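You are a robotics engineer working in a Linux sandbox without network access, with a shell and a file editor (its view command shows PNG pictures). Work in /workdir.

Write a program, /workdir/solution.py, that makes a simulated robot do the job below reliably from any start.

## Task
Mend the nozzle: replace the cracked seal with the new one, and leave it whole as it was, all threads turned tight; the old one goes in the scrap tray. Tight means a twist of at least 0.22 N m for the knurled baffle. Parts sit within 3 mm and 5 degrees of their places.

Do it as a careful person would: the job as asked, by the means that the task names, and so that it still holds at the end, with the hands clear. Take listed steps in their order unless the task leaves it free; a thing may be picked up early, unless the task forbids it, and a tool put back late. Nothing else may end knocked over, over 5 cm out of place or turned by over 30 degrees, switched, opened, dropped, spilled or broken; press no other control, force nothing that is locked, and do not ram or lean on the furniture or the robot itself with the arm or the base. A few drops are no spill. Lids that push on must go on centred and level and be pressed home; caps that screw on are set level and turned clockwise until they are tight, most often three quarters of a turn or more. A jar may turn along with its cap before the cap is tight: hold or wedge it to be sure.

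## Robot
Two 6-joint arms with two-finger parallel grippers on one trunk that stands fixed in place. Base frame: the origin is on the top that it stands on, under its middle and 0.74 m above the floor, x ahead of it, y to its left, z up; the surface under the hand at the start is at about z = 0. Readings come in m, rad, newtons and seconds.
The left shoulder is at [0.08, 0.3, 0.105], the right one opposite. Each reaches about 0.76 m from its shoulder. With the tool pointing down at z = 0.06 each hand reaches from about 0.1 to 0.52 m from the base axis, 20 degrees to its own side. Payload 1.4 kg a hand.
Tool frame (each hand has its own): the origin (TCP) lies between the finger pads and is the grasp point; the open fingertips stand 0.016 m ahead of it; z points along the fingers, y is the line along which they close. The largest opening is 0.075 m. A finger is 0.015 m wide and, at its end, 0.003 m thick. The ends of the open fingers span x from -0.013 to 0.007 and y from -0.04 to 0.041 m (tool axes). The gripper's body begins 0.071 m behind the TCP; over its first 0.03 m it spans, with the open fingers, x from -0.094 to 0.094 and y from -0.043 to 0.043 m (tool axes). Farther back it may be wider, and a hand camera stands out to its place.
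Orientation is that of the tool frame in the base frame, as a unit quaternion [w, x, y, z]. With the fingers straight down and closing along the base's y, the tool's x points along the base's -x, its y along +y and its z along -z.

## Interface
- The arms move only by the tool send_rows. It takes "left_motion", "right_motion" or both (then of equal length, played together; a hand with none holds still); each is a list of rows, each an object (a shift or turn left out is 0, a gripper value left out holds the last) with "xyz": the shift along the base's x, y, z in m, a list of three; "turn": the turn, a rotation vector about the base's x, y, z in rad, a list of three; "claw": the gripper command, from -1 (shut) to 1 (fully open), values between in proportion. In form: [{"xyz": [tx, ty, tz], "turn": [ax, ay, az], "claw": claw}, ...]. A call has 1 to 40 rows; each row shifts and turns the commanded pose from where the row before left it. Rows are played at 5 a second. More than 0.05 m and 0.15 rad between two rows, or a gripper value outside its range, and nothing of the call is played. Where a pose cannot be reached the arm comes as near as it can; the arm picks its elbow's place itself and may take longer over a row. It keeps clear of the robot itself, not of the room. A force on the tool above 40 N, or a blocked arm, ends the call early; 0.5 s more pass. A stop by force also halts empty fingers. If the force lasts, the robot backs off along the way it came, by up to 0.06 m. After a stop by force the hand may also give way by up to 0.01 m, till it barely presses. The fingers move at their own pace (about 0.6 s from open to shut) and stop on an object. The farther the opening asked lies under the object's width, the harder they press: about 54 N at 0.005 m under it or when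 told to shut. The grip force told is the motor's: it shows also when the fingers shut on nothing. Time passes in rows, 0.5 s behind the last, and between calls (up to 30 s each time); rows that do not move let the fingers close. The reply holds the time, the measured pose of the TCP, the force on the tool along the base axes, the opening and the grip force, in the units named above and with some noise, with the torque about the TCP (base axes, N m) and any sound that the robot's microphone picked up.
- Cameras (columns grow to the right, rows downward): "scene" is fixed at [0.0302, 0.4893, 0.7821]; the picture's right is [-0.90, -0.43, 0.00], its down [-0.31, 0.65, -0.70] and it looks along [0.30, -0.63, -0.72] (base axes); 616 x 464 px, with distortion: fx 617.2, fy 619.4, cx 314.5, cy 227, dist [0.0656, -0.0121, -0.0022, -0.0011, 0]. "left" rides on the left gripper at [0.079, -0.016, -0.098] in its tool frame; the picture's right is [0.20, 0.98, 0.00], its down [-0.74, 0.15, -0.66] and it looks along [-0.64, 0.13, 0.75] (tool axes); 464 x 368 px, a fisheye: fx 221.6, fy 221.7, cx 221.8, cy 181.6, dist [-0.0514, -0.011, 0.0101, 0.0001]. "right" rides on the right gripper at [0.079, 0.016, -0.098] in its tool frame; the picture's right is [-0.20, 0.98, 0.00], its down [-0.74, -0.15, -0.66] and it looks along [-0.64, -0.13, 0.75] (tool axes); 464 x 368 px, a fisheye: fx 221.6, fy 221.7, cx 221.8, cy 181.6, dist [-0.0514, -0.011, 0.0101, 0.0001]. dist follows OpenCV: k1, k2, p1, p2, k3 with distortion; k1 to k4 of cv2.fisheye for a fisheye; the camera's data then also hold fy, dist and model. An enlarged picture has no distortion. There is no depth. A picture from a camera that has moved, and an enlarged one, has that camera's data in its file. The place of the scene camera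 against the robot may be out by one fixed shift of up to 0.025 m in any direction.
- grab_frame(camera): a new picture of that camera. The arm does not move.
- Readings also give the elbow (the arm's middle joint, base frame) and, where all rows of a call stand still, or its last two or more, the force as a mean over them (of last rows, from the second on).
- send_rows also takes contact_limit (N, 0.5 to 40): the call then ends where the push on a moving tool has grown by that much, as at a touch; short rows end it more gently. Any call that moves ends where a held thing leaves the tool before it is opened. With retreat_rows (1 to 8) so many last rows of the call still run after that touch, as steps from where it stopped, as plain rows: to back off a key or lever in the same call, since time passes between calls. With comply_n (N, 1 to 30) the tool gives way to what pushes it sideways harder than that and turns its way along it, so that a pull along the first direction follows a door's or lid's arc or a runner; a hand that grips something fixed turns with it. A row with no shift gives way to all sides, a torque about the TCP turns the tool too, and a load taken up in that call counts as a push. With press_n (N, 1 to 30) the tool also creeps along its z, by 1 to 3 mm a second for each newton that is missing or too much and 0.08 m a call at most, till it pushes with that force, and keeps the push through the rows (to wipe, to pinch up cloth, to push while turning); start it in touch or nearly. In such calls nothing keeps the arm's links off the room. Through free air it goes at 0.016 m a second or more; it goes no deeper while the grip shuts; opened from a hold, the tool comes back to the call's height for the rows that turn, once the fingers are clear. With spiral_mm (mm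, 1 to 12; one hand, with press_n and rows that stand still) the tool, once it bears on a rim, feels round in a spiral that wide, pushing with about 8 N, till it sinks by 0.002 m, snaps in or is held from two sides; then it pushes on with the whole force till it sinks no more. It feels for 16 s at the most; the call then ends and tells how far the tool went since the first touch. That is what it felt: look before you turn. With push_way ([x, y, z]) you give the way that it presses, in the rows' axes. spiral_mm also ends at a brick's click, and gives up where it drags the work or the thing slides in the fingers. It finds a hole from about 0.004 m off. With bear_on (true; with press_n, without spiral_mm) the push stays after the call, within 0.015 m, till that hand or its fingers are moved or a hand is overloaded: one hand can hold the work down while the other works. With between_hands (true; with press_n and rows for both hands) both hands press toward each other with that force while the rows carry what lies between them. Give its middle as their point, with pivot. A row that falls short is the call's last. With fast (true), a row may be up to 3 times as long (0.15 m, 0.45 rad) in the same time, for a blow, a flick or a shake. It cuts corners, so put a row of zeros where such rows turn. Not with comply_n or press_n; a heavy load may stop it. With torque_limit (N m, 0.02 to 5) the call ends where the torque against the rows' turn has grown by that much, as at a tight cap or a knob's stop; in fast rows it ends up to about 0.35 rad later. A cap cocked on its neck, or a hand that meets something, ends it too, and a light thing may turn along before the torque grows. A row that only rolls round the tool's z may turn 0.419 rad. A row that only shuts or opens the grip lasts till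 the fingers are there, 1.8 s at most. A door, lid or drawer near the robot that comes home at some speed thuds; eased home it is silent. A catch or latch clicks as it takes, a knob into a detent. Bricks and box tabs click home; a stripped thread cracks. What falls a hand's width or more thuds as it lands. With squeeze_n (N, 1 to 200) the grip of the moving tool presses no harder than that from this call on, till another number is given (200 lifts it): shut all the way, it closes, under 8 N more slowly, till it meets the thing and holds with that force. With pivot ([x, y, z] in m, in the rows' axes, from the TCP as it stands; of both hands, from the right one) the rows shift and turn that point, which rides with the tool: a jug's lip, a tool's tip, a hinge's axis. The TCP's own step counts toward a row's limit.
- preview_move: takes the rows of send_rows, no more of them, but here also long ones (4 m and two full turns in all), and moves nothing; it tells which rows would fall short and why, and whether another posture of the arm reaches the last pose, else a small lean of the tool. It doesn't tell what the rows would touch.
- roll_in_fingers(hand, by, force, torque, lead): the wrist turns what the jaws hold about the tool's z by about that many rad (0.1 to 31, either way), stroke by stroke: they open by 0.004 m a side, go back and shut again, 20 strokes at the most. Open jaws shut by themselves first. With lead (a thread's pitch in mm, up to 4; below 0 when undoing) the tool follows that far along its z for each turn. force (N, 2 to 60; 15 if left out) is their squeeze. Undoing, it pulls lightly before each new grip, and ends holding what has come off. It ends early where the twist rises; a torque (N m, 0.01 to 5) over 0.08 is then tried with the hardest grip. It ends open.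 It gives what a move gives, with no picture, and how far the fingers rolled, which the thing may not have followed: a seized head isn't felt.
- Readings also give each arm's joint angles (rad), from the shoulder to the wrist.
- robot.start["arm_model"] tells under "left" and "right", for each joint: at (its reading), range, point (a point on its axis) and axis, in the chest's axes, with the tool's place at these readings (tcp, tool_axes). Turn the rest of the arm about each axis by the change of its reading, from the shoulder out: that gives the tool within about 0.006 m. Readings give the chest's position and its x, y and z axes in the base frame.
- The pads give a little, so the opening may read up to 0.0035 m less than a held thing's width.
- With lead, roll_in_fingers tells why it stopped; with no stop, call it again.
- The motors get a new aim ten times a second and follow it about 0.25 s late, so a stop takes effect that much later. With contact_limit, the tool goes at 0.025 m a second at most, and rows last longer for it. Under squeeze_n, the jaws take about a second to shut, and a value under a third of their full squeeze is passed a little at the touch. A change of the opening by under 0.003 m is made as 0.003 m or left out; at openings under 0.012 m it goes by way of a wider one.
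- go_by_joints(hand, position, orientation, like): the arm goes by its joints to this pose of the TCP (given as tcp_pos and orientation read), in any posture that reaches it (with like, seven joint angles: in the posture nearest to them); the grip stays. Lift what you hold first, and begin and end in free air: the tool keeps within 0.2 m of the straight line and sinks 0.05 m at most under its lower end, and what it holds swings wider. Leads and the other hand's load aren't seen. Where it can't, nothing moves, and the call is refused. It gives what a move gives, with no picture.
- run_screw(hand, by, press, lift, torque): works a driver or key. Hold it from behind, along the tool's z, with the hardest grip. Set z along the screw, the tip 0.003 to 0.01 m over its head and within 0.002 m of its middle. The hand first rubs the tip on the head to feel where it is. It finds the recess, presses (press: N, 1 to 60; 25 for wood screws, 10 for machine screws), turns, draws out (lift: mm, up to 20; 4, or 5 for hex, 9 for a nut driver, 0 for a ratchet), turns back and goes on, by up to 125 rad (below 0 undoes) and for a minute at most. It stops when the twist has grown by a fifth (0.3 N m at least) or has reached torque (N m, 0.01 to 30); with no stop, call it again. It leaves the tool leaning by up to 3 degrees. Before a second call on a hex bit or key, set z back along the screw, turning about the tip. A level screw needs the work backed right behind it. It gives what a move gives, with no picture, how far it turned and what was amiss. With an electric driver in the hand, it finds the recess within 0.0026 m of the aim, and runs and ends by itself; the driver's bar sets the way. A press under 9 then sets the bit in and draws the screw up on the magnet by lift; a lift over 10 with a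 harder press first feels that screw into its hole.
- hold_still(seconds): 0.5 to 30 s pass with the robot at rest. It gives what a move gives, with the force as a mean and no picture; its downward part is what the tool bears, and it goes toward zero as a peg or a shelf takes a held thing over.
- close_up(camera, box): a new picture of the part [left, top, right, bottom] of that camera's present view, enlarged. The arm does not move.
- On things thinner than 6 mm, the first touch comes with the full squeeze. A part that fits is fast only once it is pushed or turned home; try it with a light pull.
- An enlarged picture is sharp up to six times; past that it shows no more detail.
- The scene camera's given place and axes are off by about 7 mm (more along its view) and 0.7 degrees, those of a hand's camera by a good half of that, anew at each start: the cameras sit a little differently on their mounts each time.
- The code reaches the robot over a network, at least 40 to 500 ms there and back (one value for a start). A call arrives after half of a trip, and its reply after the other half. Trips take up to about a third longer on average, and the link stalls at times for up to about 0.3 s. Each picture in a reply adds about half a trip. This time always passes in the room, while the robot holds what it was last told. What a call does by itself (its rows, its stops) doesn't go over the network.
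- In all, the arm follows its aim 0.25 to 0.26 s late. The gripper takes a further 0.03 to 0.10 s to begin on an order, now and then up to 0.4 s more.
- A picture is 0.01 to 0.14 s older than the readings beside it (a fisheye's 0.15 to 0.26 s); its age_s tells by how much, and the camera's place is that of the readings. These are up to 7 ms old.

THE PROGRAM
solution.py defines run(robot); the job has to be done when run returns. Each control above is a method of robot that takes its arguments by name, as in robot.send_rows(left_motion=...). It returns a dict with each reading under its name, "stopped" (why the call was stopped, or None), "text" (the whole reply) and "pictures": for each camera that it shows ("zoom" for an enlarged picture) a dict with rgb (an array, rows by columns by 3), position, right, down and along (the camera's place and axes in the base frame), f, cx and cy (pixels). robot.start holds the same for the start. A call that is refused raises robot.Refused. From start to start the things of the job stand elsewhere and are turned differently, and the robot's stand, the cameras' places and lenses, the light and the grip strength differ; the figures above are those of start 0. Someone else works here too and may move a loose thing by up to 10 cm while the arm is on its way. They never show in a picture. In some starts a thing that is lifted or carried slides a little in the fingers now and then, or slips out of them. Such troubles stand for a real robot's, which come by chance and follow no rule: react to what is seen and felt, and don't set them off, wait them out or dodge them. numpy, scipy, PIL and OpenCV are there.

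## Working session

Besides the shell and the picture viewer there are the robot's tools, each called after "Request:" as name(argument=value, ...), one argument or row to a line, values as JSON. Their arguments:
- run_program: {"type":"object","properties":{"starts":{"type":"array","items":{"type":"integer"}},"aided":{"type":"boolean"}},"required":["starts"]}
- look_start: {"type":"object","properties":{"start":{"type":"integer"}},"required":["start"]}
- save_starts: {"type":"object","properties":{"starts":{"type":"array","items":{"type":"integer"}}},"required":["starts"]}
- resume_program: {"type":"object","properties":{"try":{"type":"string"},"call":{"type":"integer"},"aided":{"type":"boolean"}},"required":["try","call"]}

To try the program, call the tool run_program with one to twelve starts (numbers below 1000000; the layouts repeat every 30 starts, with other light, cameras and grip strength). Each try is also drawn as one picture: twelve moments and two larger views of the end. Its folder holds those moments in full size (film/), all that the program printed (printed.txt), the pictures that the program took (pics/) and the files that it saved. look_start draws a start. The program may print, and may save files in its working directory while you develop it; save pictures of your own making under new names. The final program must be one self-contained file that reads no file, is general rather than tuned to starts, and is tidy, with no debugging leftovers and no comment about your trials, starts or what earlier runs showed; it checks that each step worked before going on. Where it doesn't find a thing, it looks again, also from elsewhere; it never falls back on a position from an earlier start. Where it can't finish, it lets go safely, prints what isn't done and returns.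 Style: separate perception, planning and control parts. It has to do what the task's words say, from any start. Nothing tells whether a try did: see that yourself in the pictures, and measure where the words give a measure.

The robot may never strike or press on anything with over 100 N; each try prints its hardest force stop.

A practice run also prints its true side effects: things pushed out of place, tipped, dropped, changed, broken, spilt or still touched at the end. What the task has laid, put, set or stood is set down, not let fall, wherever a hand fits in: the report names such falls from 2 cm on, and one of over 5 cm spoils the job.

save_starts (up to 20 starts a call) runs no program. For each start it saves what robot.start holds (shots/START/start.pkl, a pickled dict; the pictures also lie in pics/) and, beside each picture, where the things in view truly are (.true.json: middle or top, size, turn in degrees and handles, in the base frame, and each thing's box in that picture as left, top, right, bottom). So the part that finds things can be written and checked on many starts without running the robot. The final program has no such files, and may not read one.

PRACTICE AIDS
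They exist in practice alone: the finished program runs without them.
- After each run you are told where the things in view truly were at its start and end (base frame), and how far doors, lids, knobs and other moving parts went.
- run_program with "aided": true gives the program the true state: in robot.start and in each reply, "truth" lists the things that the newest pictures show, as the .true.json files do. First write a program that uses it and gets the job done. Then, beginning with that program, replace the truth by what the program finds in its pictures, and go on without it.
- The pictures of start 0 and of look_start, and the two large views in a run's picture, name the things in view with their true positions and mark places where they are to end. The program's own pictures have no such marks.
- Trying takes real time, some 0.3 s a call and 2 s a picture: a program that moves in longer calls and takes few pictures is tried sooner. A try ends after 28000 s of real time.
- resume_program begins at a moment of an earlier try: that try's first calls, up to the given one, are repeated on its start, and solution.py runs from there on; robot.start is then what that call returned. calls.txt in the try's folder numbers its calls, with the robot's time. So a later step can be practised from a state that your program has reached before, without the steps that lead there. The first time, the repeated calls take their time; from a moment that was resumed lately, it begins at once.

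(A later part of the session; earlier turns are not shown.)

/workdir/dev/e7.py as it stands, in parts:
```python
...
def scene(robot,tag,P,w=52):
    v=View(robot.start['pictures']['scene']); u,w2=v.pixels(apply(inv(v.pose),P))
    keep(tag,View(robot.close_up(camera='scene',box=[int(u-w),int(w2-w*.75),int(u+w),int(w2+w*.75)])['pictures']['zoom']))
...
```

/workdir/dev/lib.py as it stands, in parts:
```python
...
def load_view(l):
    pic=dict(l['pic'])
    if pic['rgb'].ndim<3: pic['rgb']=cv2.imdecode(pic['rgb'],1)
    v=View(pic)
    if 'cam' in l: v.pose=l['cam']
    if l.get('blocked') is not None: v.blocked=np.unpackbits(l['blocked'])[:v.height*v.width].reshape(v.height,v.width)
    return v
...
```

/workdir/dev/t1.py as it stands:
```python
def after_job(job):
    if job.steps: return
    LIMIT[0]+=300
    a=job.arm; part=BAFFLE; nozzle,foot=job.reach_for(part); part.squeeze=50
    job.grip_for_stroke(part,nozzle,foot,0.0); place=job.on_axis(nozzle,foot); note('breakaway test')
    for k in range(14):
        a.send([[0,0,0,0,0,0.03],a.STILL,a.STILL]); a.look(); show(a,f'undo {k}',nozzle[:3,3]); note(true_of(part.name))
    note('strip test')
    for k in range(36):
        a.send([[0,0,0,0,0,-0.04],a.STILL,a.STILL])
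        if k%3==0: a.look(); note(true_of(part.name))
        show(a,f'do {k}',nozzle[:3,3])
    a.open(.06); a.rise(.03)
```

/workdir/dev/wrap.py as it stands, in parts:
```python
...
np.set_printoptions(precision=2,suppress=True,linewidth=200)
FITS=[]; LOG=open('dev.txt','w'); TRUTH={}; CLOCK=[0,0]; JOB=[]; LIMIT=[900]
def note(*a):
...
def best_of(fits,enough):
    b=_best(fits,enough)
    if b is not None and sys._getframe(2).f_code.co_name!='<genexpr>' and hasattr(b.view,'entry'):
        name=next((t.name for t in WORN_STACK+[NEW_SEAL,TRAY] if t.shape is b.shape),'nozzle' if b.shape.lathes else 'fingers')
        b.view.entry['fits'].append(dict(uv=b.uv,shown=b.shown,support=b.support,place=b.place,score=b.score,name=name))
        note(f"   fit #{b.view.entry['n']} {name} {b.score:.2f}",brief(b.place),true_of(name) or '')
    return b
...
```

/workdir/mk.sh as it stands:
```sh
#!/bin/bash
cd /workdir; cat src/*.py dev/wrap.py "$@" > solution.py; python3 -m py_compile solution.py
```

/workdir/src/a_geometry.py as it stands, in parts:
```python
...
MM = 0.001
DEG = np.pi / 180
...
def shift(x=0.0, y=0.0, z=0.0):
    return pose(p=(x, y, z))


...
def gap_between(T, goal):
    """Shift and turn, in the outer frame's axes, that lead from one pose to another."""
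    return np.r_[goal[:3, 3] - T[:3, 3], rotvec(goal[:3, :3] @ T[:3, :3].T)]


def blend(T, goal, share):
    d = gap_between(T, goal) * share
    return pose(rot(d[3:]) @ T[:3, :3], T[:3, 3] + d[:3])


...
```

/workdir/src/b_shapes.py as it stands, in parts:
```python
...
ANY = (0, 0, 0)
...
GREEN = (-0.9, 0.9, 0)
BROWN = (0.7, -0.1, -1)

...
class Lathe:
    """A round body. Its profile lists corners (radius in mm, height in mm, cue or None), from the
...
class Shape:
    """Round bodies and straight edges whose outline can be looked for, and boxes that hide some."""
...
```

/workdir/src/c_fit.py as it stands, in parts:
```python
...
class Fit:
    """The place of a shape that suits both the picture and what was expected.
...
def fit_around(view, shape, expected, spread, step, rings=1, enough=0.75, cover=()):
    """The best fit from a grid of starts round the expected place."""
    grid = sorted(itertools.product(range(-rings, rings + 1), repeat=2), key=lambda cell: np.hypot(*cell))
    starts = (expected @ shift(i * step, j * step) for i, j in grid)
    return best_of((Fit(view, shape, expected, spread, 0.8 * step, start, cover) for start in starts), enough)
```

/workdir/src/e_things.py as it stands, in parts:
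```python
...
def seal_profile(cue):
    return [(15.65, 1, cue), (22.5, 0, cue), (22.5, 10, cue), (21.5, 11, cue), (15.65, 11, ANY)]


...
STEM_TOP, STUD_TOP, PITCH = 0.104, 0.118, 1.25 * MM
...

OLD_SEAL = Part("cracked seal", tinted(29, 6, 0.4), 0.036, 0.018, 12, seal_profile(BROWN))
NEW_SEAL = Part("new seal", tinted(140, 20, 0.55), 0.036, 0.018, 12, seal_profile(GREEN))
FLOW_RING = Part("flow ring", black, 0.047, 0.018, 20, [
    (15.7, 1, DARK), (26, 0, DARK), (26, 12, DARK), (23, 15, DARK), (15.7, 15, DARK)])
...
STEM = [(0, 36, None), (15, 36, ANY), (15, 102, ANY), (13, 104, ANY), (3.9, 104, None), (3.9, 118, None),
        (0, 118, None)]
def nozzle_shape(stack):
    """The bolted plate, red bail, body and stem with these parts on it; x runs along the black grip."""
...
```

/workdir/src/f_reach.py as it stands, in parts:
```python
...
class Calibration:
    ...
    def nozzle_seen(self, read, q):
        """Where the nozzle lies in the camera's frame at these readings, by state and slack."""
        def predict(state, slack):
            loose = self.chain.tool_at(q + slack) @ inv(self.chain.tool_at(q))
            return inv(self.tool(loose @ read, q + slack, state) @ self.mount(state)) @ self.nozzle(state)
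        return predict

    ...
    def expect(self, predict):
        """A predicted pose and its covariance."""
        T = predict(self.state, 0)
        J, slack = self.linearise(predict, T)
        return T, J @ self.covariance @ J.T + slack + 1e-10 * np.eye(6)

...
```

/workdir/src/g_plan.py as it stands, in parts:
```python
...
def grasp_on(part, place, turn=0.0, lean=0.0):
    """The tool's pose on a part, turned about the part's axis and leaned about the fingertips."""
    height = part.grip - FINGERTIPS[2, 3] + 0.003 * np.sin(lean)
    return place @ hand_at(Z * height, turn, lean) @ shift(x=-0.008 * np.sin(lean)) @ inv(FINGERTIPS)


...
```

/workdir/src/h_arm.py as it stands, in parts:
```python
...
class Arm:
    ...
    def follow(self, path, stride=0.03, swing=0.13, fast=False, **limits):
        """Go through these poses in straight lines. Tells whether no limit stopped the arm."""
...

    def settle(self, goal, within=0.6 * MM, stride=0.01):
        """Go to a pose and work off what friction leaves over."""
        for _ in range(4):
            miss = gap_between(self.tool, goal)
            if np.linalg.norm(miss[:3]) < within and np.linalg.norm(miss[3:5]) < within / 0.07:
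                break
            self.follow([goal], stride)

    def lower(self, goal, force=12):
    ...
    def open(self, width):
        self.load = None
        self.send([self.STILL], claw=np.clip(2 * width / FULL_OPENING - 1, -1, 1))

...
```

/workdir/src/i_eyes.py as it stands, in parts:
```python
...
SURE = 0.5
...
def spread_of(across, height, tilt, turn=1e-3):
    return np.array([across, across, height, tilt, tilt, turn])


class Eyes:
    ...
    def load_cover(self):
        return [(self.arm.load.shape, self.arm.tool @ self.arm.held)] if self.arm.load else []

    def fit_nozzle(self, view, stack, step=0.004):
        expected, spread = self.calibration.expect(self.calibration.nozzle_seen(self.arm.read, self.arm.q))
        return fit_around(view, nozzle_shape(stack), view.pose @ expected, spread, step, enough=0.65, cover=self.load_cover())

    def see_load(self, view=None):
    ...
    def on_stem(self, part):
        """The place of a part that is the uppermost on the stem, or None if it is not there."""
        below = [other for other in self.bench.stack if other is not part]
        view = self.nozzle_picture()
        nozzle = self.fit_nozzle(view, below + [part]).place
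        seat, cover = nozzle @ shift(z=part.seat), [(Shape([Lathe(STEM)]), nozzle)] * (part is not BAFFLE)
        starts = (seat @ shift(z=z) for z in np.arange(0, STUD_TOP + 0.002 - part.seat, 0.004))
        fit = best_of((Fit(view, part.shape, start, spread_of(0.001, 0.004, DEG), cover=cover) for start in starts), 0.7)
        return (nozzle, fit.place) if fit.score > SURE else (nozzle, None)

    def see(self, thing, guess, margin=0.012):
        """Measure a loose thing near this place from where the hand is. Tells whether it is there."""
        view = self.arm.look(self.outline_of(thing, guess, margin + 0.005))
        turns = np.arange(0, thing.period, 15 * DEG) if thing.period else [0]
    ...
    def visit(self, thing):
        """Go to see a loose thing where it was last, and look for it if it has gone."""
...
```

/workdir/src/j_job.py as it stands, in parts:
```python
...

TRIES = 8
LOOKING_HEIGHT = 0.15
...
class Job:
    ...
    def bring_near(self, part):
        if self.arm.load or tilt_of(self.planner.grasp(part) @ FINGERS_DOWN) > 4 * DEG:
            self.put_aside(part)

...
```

View /workdir/tmp/a.png

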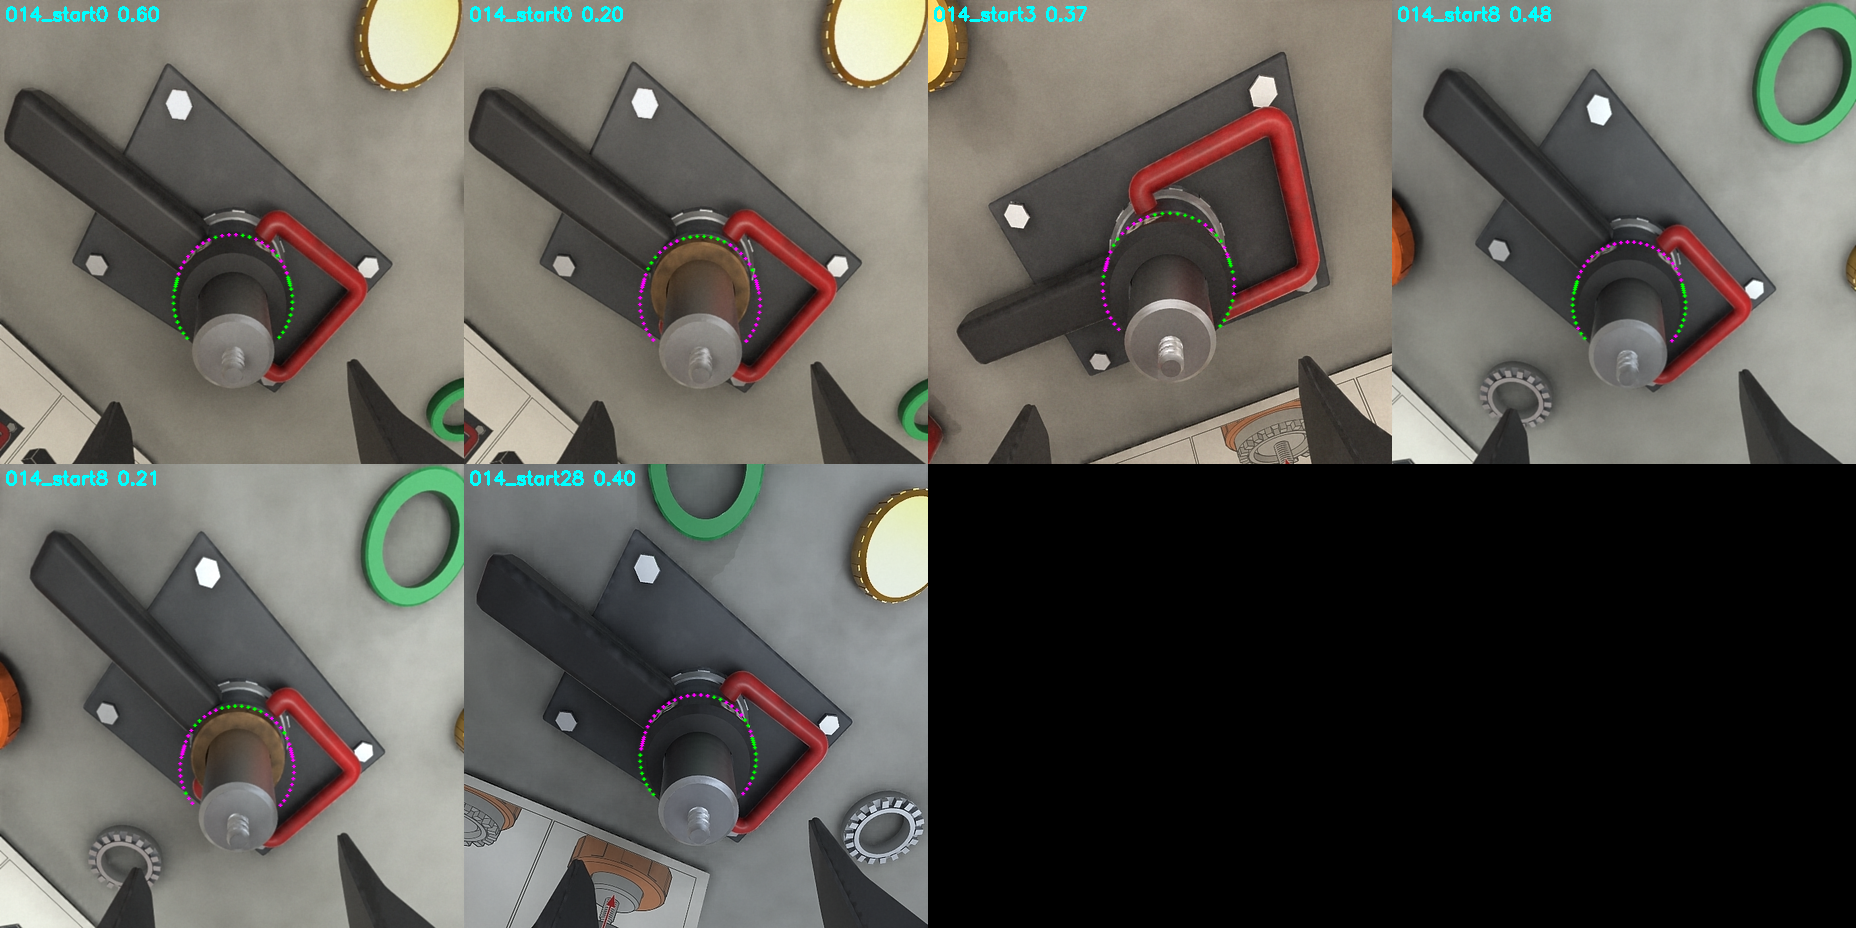

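```bash
cd /workdir && ls tmp/*.png; ls runs/003_start29/pics runs/004_start29/pics | head -40; cat runs/004_start29/calls.txt | head -20; python3 - <<'E'
import json,glob
for t in json.load(open(glob.glob('/workdir/shots/0/pics/*scene.true.json')[0])): print(t)
E
```

```text
tmp/a.png
tmp/a1.png
tmp/a2.png
tmp/a3.png
tmp/a4.png
tmp/f11.png
tmp/f4.png
tmp/m0.png
tmp/m1.png
tmp/m2.png
tmp/m3.png
tmp/m4.png
runs/003_start29/pics:
000_left.json
000_left.png
000_right.json
000_right.png
000_scene.json
000_scene.png
001_zoom.json
001_zoom.png
002_zoom.json
002_zoom.png
003_zoom.json
003_zoom.png
004_zoom.json
004_zoom.png
005_zoom.json
005_zoom.png
006_right.json
006_right.png

runs/004_start29/pics:
000_left.json
000_left.png
000_right.json
000_right.png
000_scene.json
000_scene.png
007_right.json
007_right.png
008_zoom.json
008_zoom.png
009_zoom.json
009_zoom.png
010_scene.json
010_scene.png
013_right.json
013_right.png
014_zoom.json
014_zoom.png
018_right.json
1 1.4 s send_rows
2 3.4 s send_rows
3 4.8 s send_rows
4 5.6 s send_rows
5 6.5 s send_rows
6 6.6 s grab_frame
7 6.8 s close_up
8 6.9 s close_up
9 7.1 s grab_frame
10 7.9 s send_rows
11 8.7 s send_rows
12 8.8 s grab_frame
13 9.0 s close_up
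14 9.9 s send_rows
15 10.9 s send_rows
16 11.7 s send_rows
17 11.8 s grab_frame
18 13.2 s send_rows
19 14.1 s send_rows
20 14.1 s grab_frame
time_s
things
```

```bash
cd /workdir && python3 - <<'E'
import json,glob,cv2,numpy as np
d=json.load(open(glob.glob('/workdir/shots/0/pics/*scene.true.json')[0]))
for t in d['things']: print(t)
ims=[cv2.imread(f) for f in sorted(glob.glob('runs/003_start29/pics/00[1-5]_zoom.png'))]
print([i.shape for i in ims])
h=max(i.shape[0] for i in ims); w=max(i.shape[1] for i in ims)
out=np.zeros((2*h,3*w,3),np.uint8)
for k,i in enumerate(ims): out[k//3*h:k//3*h+i.shape[0],k%3*w:k%3*w+i.shape[1]]=i
cv2.imwrite('tmp/a.png',cv2.resize(out,None,fx=.8,fy=.8,interpolation=cv2.INTER_AREA))
E
```

```text
{'name': 'new seal', 'centre': [0.266, 0.113, 0.006], 'size': [0.045, 0.045, 0.011], 'yaw': -42.0, 'tilt': 0, 'foot_top_z': [0.0, 0.011], 'box': [262, 372, 277, 401]}
{'name': 'flow ring', 'centre': [0.28, -0.065, 0.054], 'size': [0.052, 0.052, 0.015], 'yaw': -90.0, 'tilt': 0, 'foot_top_z': [0.047, 0.062], 'box': [290, 271, 324, 290]}
{'name': 'pattern sleeve', 'centre': [0.28, -0.065, 0.078], 'size': [0.057, 0.057, 0.032], 'yaw': -90.0, 'tilt': 0, 'foot_top_z': [0.062, 0.094], 'box': [287, 250, 326, 281]}
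{'name': 'toothed ring', 'centre': [0.28, -0.065, 0.1], 'size': [0.048, 0.048, 0.012], 'yaw': -90.0, 'tilt': 0, 'foot_top_z': [0.094, 0.106], 'box': [291, 244, 323, 268]}
{'name': 'knurled baffle', 'centre': [0.28, -0.065, 0.114], 'size': [0.037, 0.037, 0.016], 'yaw': -90.0, 'tilt': 0, 'foot_top_z': [0.106, 0.122], 'box': [294, 235, 319, 260]}
{'name': 'cracked seal', 'centre': [0.28, -0.065, 0.042], 'size': [0.045, 0.045, 0.011], 'yaw': -90.0, 'tilt': 0, 'foot_top_z': [0.036, 0.047], 'box': [293, 285, 320, 293]}
{'name': 'scrap tray', 'top': [0.285, -0.305, 0.004], 'size': [0.12, 0.09], 'yaw': -90.0}
{'name': 'scrap tray', 'centre': [0.285, -0.305, 0.015], 'size': [0.13, 0.1, 0.03], 'yaw': -90.0, 'tilt': 0, 'foot_top_z': [0.0, 0.03], 'box': [324, 163, 398, 230]}
{'name': 'leaflet', 'centre': [0.526, -0.042, 0.133], 'size': [0.42, 0.193, 0.265], 'yaw': -109.0, 'tilt': 0, 'foot_top_z': [0.0, 0.265], 'box': [-8, 53, 298, 284]}
[(462, 616, 3), (462, 616, 3), (462, 616, 3), (462, 616, 3), (462, 616, 3)]
```

View /workdir/tmp/a.png

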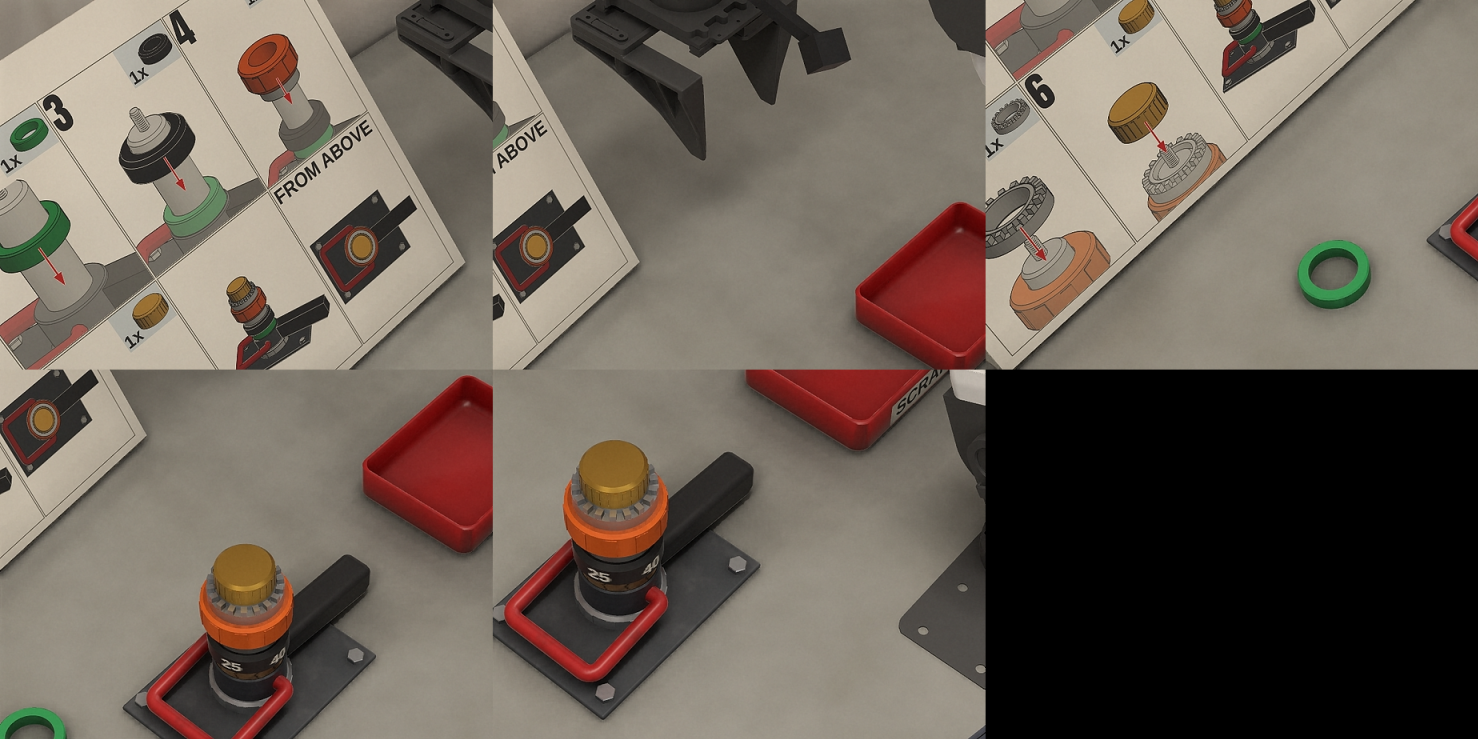

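```bash
cd /workdir && python3 - <<'E'
import re
def sub(f,a,b):
    s=open(f).read(); assert s.count(a)==1,(f,a,s.count(a)); open(f,'w').write(s.replace(a,b))
sub('src/b_shapes.py','BROWN = (0.7, -0.1, -1)','BROWN = (-0.2, 0.9, -1.1)')
sub('src/f_reach.py','return T, J @ self.covariance @ J.T + slack + 1e-10 * np.eye(6)','return T, J @ self.covariance @ J.T + slack + np.diag([MM] * 3 + [0.2 * DEG] * 3) ** 2')
sub('src/h_arm.py','''    def settle(self, goal, within=0.6 * MM, stride=0.01):
        """Go to a pose and work off what friction leaves over."""
        for _ in range(4):
            miss = gap_between(self.tool, goal)
            if np.linalg.norm(miss[:3]) < within and np.linalg.norm(miss[3:5]) < within / 0.07:
                break
            self.follow([goal], stride)
''','''    def settle(self, goal, within=1.2 * MM):
        """Go to a pose and work off what friction leaves over."""
        for _ in range(4):
            miss = gap_between(self.tool, goal)
            size = np.linalg.norm(miss[:5] * [1, 1, 0.5, 0.04, 0.04])
            if size < within:
                break
            self.follow([goal if size > 3 * MM else blend(self.tool, goal, 0.7)], stride=0.01)
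''')
sub('src/i_eyes.py','''    def fit_nozzle(self, view, stack, step=0.004):
        expected, spread = self.calibration.expect(self.calibration.nozzle_seen(self.arm.read, self.arm.q))
        return fit_around(view, nozzle_shape(stack), view.pose @ expected, spread, step, enough=0.65, cover=self.load_cover())
''','''    def fit_nozzle(self, view, stack, step=0.003):
        expected, spread = self.calibration.expect(self.calibration.nozzle_seen(self.arm.read, self.arm.q))
        return fit_around(view, nozzle_shape(stack), view.pose @ expected, spread, step, 2, 0.65, self.load_cover())
''')
sub('src/i_eyes.py','''        starts = (seat @ shift(z=z) for z in np.arange(0, STUD_TOP + 0.002 - part.seat, 0.004))
        fit = best_of((Fit(view, part.shape, start, spread_of(0.001, 0.004, DEG), cover=cover) for start in starts), 0.7)
        return (nozzle, fit.place) if fit.score > SURE else (nozzle, None)
''','''        starts = (seat @ shift(z=z) for z in np.arange(0, STUD_TOP + 0.002 - part.seat, 0.004))
        fit = best_of((Fit(view, part.shape, start, spread_of(0.001, 0.004, DEG), cover=cover) for start in starts), 0.7)
        if part is FLOW_RING and fit.score < 0.7:
            seal = Fit(view, below[-1].shape, nozzle @ shift(z=below[-1].seat), spread_of(0.001, 0.002, DEG), cover=cover)
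            return nozzle, seat if seal.score < 0.35 else None
        return (nozzle, fit.place) if fit.score > SURE else (nozzle, None)
''')
sub('src/j_job.py','''        if self.arm.load or tilt_of''','''        if not self.arm.load and part not in self.bench.places:
            self.eyes.visit(part)
        if self.arm.load or tilt_of''')
sub('src/j_job.py','TRIES = 8','TRIES = 3')
sub('src/g_plan.py','shift(x=-0.008 * np.sin(lean))','shift(x=0.001 - 0.008 * np.sin(lean))')
E
grep -n "held\|grip " runs/014_start17/dev.txt | cut -c1-170 | tail -4
cat > tmp/s2.py <<'E'
exec(open('/workdir/dev/lib.py').read())
for r in ('014_start0','014_start8'):
    L=pickle.load(open(f'runs/{r}/log.pkl','rb')); k=0
    for l in L:
        for f in l['fits']:
            if f['name']=='cracked seal' and k<4:
                k+=1; v=load_view(l); out=[]
                for cue in ((0.7,-0.1,-1),(-0.2,0.9,-1.1),(0,.9,-1),(0.2,.8,-1.1),ANY):
                    sh=Shape([Lathe(seal_profile(cue))])
                    cover=[(Shape([Lathe(STEM)]), l['fits'][0]['place'])] if 'on_stem' in l['tag'] else []
                    out.append(round(Fit(v,sh,f['place'],spread_of(.002,.002,DEG),cover=cover).score,2))
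                print(r,l['n'],l['tag'],np.array(out))
E
python3 tmp/s2.py
```

```text
39:[ 85  182.3]    held [  0.2   0.3 -17.3] tilt[ 0.3 -0.5] yaw 0
49:[102  210.3] grip       p[ 316.3 -127.3  112.1] tilt[0.2 0.2] yaw 34.1 f[-3.1 -1.5 -0.2] tq[-0.03 -0.05  0.01] gap 46.6 gf 15.7
51:[104  212.3]    held [ -4.    0.2 -18. ] tilt[ 0.6 -0.1] yaw -0
53:[105  214.5]    stop send_rows {'fast': False} stopped in row 5 (right hand): the held thing left the tool; the commanded pose is now the z 0.1624 f [2.6, 1.0, 0.6] ga
014_start0 31 nozzle_picture/on_stem [0.78 0.36 0.56 0.74 0.71]
014_start0 33 see_load/g [0.91 0.91 0.64 0.65 0.85]
014_start0 34 see/set_down [0.38 0.8  0.69 0.51 0.93]
014_start0 37 see/find [0.38 0.81 0.62 0.51 0.91]
014_start8 33 nozzle_picture/on_stem [0.75 0.37 0.56 0.71 0.72]
014_start8 35 see_load/g [0.95 0.94 0.71 0.74 0.87]
014_start8 36 see/set_down [0.37 0.81 0.69 0.49 0.94]
014_start8 39 see/find [0.37 0.87 0.66 0.52 0.89]
```

```bash
cd /workdir && sed -i '/^BROWN = /d' src/b_shapes.py && sed -i 's/seal_profile(BROWN)/seal_profile(ANY)/' src/e_things.py && sed -i 's/LIMIT=\[900\]/LIMIT=[850]/' dev/wrap.py && ./mk.sh dev/t1.py
```

```text
(no output)
```

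Request:
run_program(
  starts=[0,3,8,28,12,21],
  aided=true,
)

```text
start 0: the program ran to its end; ended at 681 s after 385 calls; force stops 0; side effects: none; picture: runs/016_start0/film.png
truly, at the start (base frame, m): new seal middle [0.266, 0.113, 0.006], turned -42.0 degrees; flow ring middle [0.28, -0.065, 0.054], turned -90.0 degrees; pattern sleeve middle [0.28, -0.065, 0.078], turned -90.0 degrees; toothed ring middle [0.28, -0.065, 0.1], turned -90.0 degrees; knurled baffle middle [0.28, -0.065, 0.114], turned -90.0 degrees; cracked seal middle [0.28, -0.065, 0.042], turned -90.0 degrees; scrap tray top [0.285, -0.305, 0.004], turned -90.0 degrees; scrap tray middle [0.285, -0.305, 0.015], turned -90.0 degrees; leaflet middle [0.526, -0.042, 0.133], turned -109.0 degrees
truly, at the end (base frame, m): new seal middle [0.28, -0.064, 0.041], turned -58.0 degrees; flow ring middle [0.28, -0.065, 0.054], turned -89.0 degrees; pattern sleeve middle [0.281, -0.066, 0.078], turned -90.0 degrees; toothed ring middle [0.28, -0.066, 0.1], turned -88.0 degrees; knurled baffle middle [0.28, -0.065, 0.114], turned -163.0 degrees; cracked seal middle [0.284, -0.308, 0.01], turned -137.0 degrees; scrap tray top [0.285, -0.305, 0.004], turned -90.0 degrees; leaflet middle [0.526, -0.042, 0.133], turned -109.0 degrees; scrap tray middle [0.285, -0.305, 0.015], turned -90.0 degrees
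The nozzle is mended.
calls 385 pics 93 sim 681 cpu 46

start 3: the program ran to its end; ended at 343 s after 183 calls; force stops 0; side effects: none; picture: runs/016_start3/film.png
truly, at the start (base frame, m): new seal middle [0.161, 0.118, 0.006], turned 2.0 degrees; flow ring middle [0.315, -0.131, 0.054], turned -45.0 degrees; pattern sleeve middle [0.315, -0.131, 0.078], turned -45.0 degrees; toothed ring middle [0.315, -0.131, 0.1], turned -45.0 degrees; knurled baffle middle [0.315, -0.131, 0.114], turned -45.0 degrees; cracked seal middle [0.315, -0.131, 0.042], turned -45.0 degrees; scrap tray top [0.488, -0.297, 0.004], turned -45.0 degrees; scrap tray middle [0.488, -0.297, 0.015], turned -45.0 degrees; leaflet middle [0.476, -0.007, 0.133], turned -43.0 degrees
truly, at the end (base frame, m): new seal middle [0.161, 0.118, 0.006], turned 2.0 degrees; pattern sleeve middle [0.17, -0.156, 0.016], turned -25.0 degrees; toothed ring middle [0.22, -0.036, 0.006], turned -21.0 degrees; knurled baffle middle [0.277, -0.25, 0.008], turned -100.0 degrees; leaflet middle [0.476, -0.007, 0.133], turned -43.0 degrees
Trying to put on the new seal: the fingers do not get round the new seal.
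Trying to put on the new seal: the fingers do not get round the new seal.
Trying to put on the new seal: the fingers do not get round the new seal.
Stopped: no way was found to put on the new seal. Not done: put on the new seal; put on the flow ring; put on the pattern sleeve; put on the toothed ring; put on the knurled baffle; turn the baffle tight.
calls 183 pics 44 sim 343 cpu 22

start 8: the program ran to its end; ended at 689 s after 405 calls; force stops 0; side effects: none; picture: runs/016_start8/film.png
truly, at the start (base frame, m): new seal middle [0.31, -0.124, 0.006], turned -119.0 degrees; flow ring middle [0.23, -0.065, 0.054], turned -90.0 degrees; pattern sleeve middle [0.23, -0.065, 0.078], turned -90.0 degrees; toothed ring middle [0.23, -0.065, 0.1], turned -90.0 degrees; knurled baffle middle [0.23, -0.065, 0.114], turned -90.0 degrees; cracked seal middle [0.23, -0.065, 0.042], turned -90.0 degrees; scrap tray top [0.235, -0.305, 0.004], turned -90.0 degrees; scrap tray middle [0.235, -0.305, 0.015], turned -90.0 degrees; leaflet middle [0.514, -0.054, 0.133], turned -108.0 degrees
truly, at the end (base frame, m): new seal middle [0.229, -0.065, 0.041], turned -99.0 degrees; flow ring middle [0.229, -0.066, 0.054], turned -90.0 degrees; pattern sleeve middle [0.23, -0.066, 0.078], turned -90.0 degrees; toothed ring middle [0.23, -0.066, 0.1], turned -90.0 degrees; knurled baffle middle [0.23, -0.065, 0.114], turned 166.0 degrees; cracked seal middle [0.234, -0.308, 0.01], turned -144.0 degrees; scrap tray top [0.235, -0.305, 0.004], turned -90.0 degrees; scrap tray middle [0.235, -0.305, 0.015], turned -90.0 degrees; leaflet middle [0.514, -0.054, 0.133], turned -108.0 degrees
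Trying to take off the knurled baffle: the knurled baffle is not between the fingers.
The nozzle is mended.
calls 405 pics 99 sim 689 cpu 38

start 28: the program ran to its end; ended at 340 s after 187 calls; force stops 0; side effects: none; picture: runs/016_start28/film.png
truly, at the start (base frame, m): new seal middle [0.148, -0.171, 0.006], turned 47.0 degrees; flow ring middle [0.23, -0.115, 0.054], turned -90.0 degrees; pattern sleeve middle [0.23, -0.115, 0.078], turned -90.0 degrees; toothed ring middle [0.23, -0.115, 0.1], turned -90.0 degrees; knurled baffle middle [0.23, -0.115, 0.114], turned -90.0 degrees; cracked seal middle [0.23, -0.115, 0.042], turned -90.0 degrees; scrap tray top [0.235, -0.355, 0.004], turned -90.0 degrees; leaflet middle [0.437, -0.238, 0.133], turned -81.0 degrees; scrap tray middle [0.235, -0.355, 0.015], turned -90.0 degrees
truly, at the end (base frame, m): new seal middle [0.148, -0.171, 0.006], turned 47.0 degrees; flow ring middle [0.142, -0.03, 0.008], turned -34.0 degrees; pattern sleeve middle [0.12, 0.042, 0.016], turned -57.0 degrees; toothed ring middle [0.216, 0.02, 0.006], turned -71.0 degrees; knurled baffle middle [0.12, -0.088, 0.008], turned -99.0 degrees; cracked seal middle [0.238, -0.363, 0.01], turned -177.0 degrees; scrap tray middle [0.24, -0.363, 0.015], turned -89.0 degrees; leaflet middle [0.437, -0.238, 0.133], turned -81.0 degrees
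Trying to put the cracked seal in the scrap tray: the cracked seal is not between the fingers.
Trying to put on the new seal: the fingers do not get round the new seal.
Trying to put on the new seal: the fingers do not get round the new seal.
Trying to put on the new seal: the fingers do not get round the new seal.
Stopped: no way was found to put on the new seal. Not done: put on the new seal; put on the flow ring; put on the pattern sleeve; put on the toothed ring; put on the knurled baffle; turn the baffle tight.
calls 187 pics 45 sim 340 cpu 19

start 12: the program ran to its end; ended at 734 s after 407 calls; force stops 0; side effects: none; picture: runs/016_start12/film.png
truly, at the start (base frame, m): new seal middle [0.202, 0.129, 0.006], turned -68.0 degrees; flow ring middle [0.28, -0.065, 0.054], turned -90.0 degrees; pattern sleeve middle [0.28, -0.065, 0.078], turned -90.0 degrees; toothed ring middle [0.28, -0.065, 0.1], turned -90.0 degrees; knurled baffle middle [0.28, -0.065, 0.114], turned -90.0 degrees; cracked seal middle [0.28, -0.065, 0.042], turned -90.0 degrees; scrap tray top [0.285, -0.305, 0.004], turned -90.0 degrees; scrap tray middle [0.285, -0.305, 0.015], turned -90.0 degrees; leaflet middle [0.588, -0.103, 0.133], turned -97.0 degrees
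truly, at the end (base frame, m): new seal middle [0.279, -0.066, 0.041], turned -89.0 degrees; flow ring middle [0.281, -0.066, 0.054], turned -89.0 degrees; pattern sleeve middle [0.28, -0.065, 0.078], turned -88.0 degrees; toothed ring middle [0.279, -0.065, 0.1], turned -86.0 degrees; knurled baffle middle [0.28, -0.065, 0.114], turned -171.0 degrees; cracked seal middle [0.285, -0.309, 0.01], turned -136.0 degrees; scrap tray top [0.285, -0.305, 0.004], turned -90.0 degrees; scrap tray middle [0.285, -0.305, 0.015], turned -90.0 degrees; leaflet middle [0.588, -0.103, 0.133], turned -97.0 degrees
The nozzle is mended.
calls 407 pics 97 sim 734 cpu 43

start 21: the program ran to its end; ended at 696 s after 378 calls; force stops 0; side effects: none; picture: runs/016_start21/film.png
truly, at the start (base frame, m): new seal middle [0.163, -0.022, 0.006], turned -177.0 degrees; flow ring middle [0.23, -0.165, 0.054], turned -90.0 degrees; pattern sleeve middle [0.23, -0.165, 0.078], turned -90.0 degrees; toothed ring middle [0.23, -0.165, 0.1], turned -90.0 degrees; knurled baffle middle [0.23, -0.165, 0.114], turned -90.0 degrees; scrap tray top [0.235, -0.405, 0.004], turned -90.0 degrees; leaflet middle [0.503, -0.275, 0.133], turned -103.0 degrees; scrap tray middle [0.235, -0.405, 0.015], turned -90.0 degrees; gauge rest middle [0.275, 0.7, 0.01], turned -90.0 degrees
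truly, at the end (base frame, m): flow ring middle [0.229, -0.165, 0.054], turned -91.0 degrees; pattern sleeve middle [0.23, -0.166, 0.078], turned -92.0 degrees; toothed ring middle [0.229, -0.165, 0.1], turned -91.0 degrees; knurled baffle middle [0.23, -0.165, 0.114], turned -178.0 degrees; cracked seal middle [0.233, -0.408, 0.01], turned -130.0 degrees; scrap tray top [0.235, -0.406, 0.004], turned -90.0 degrees; scrap tray middle [0.235, -0.406, 0.015], turned -90.0 degrees; leaflet middle [0.503, -0.275, 0.133], turned -103.0 degrees; gauge rest middle [0.275, 0.7, 0.01], turned -90.0 degrees
The nozzle is mended.
calls 378 pics 93 sim 696 cpu 51
```

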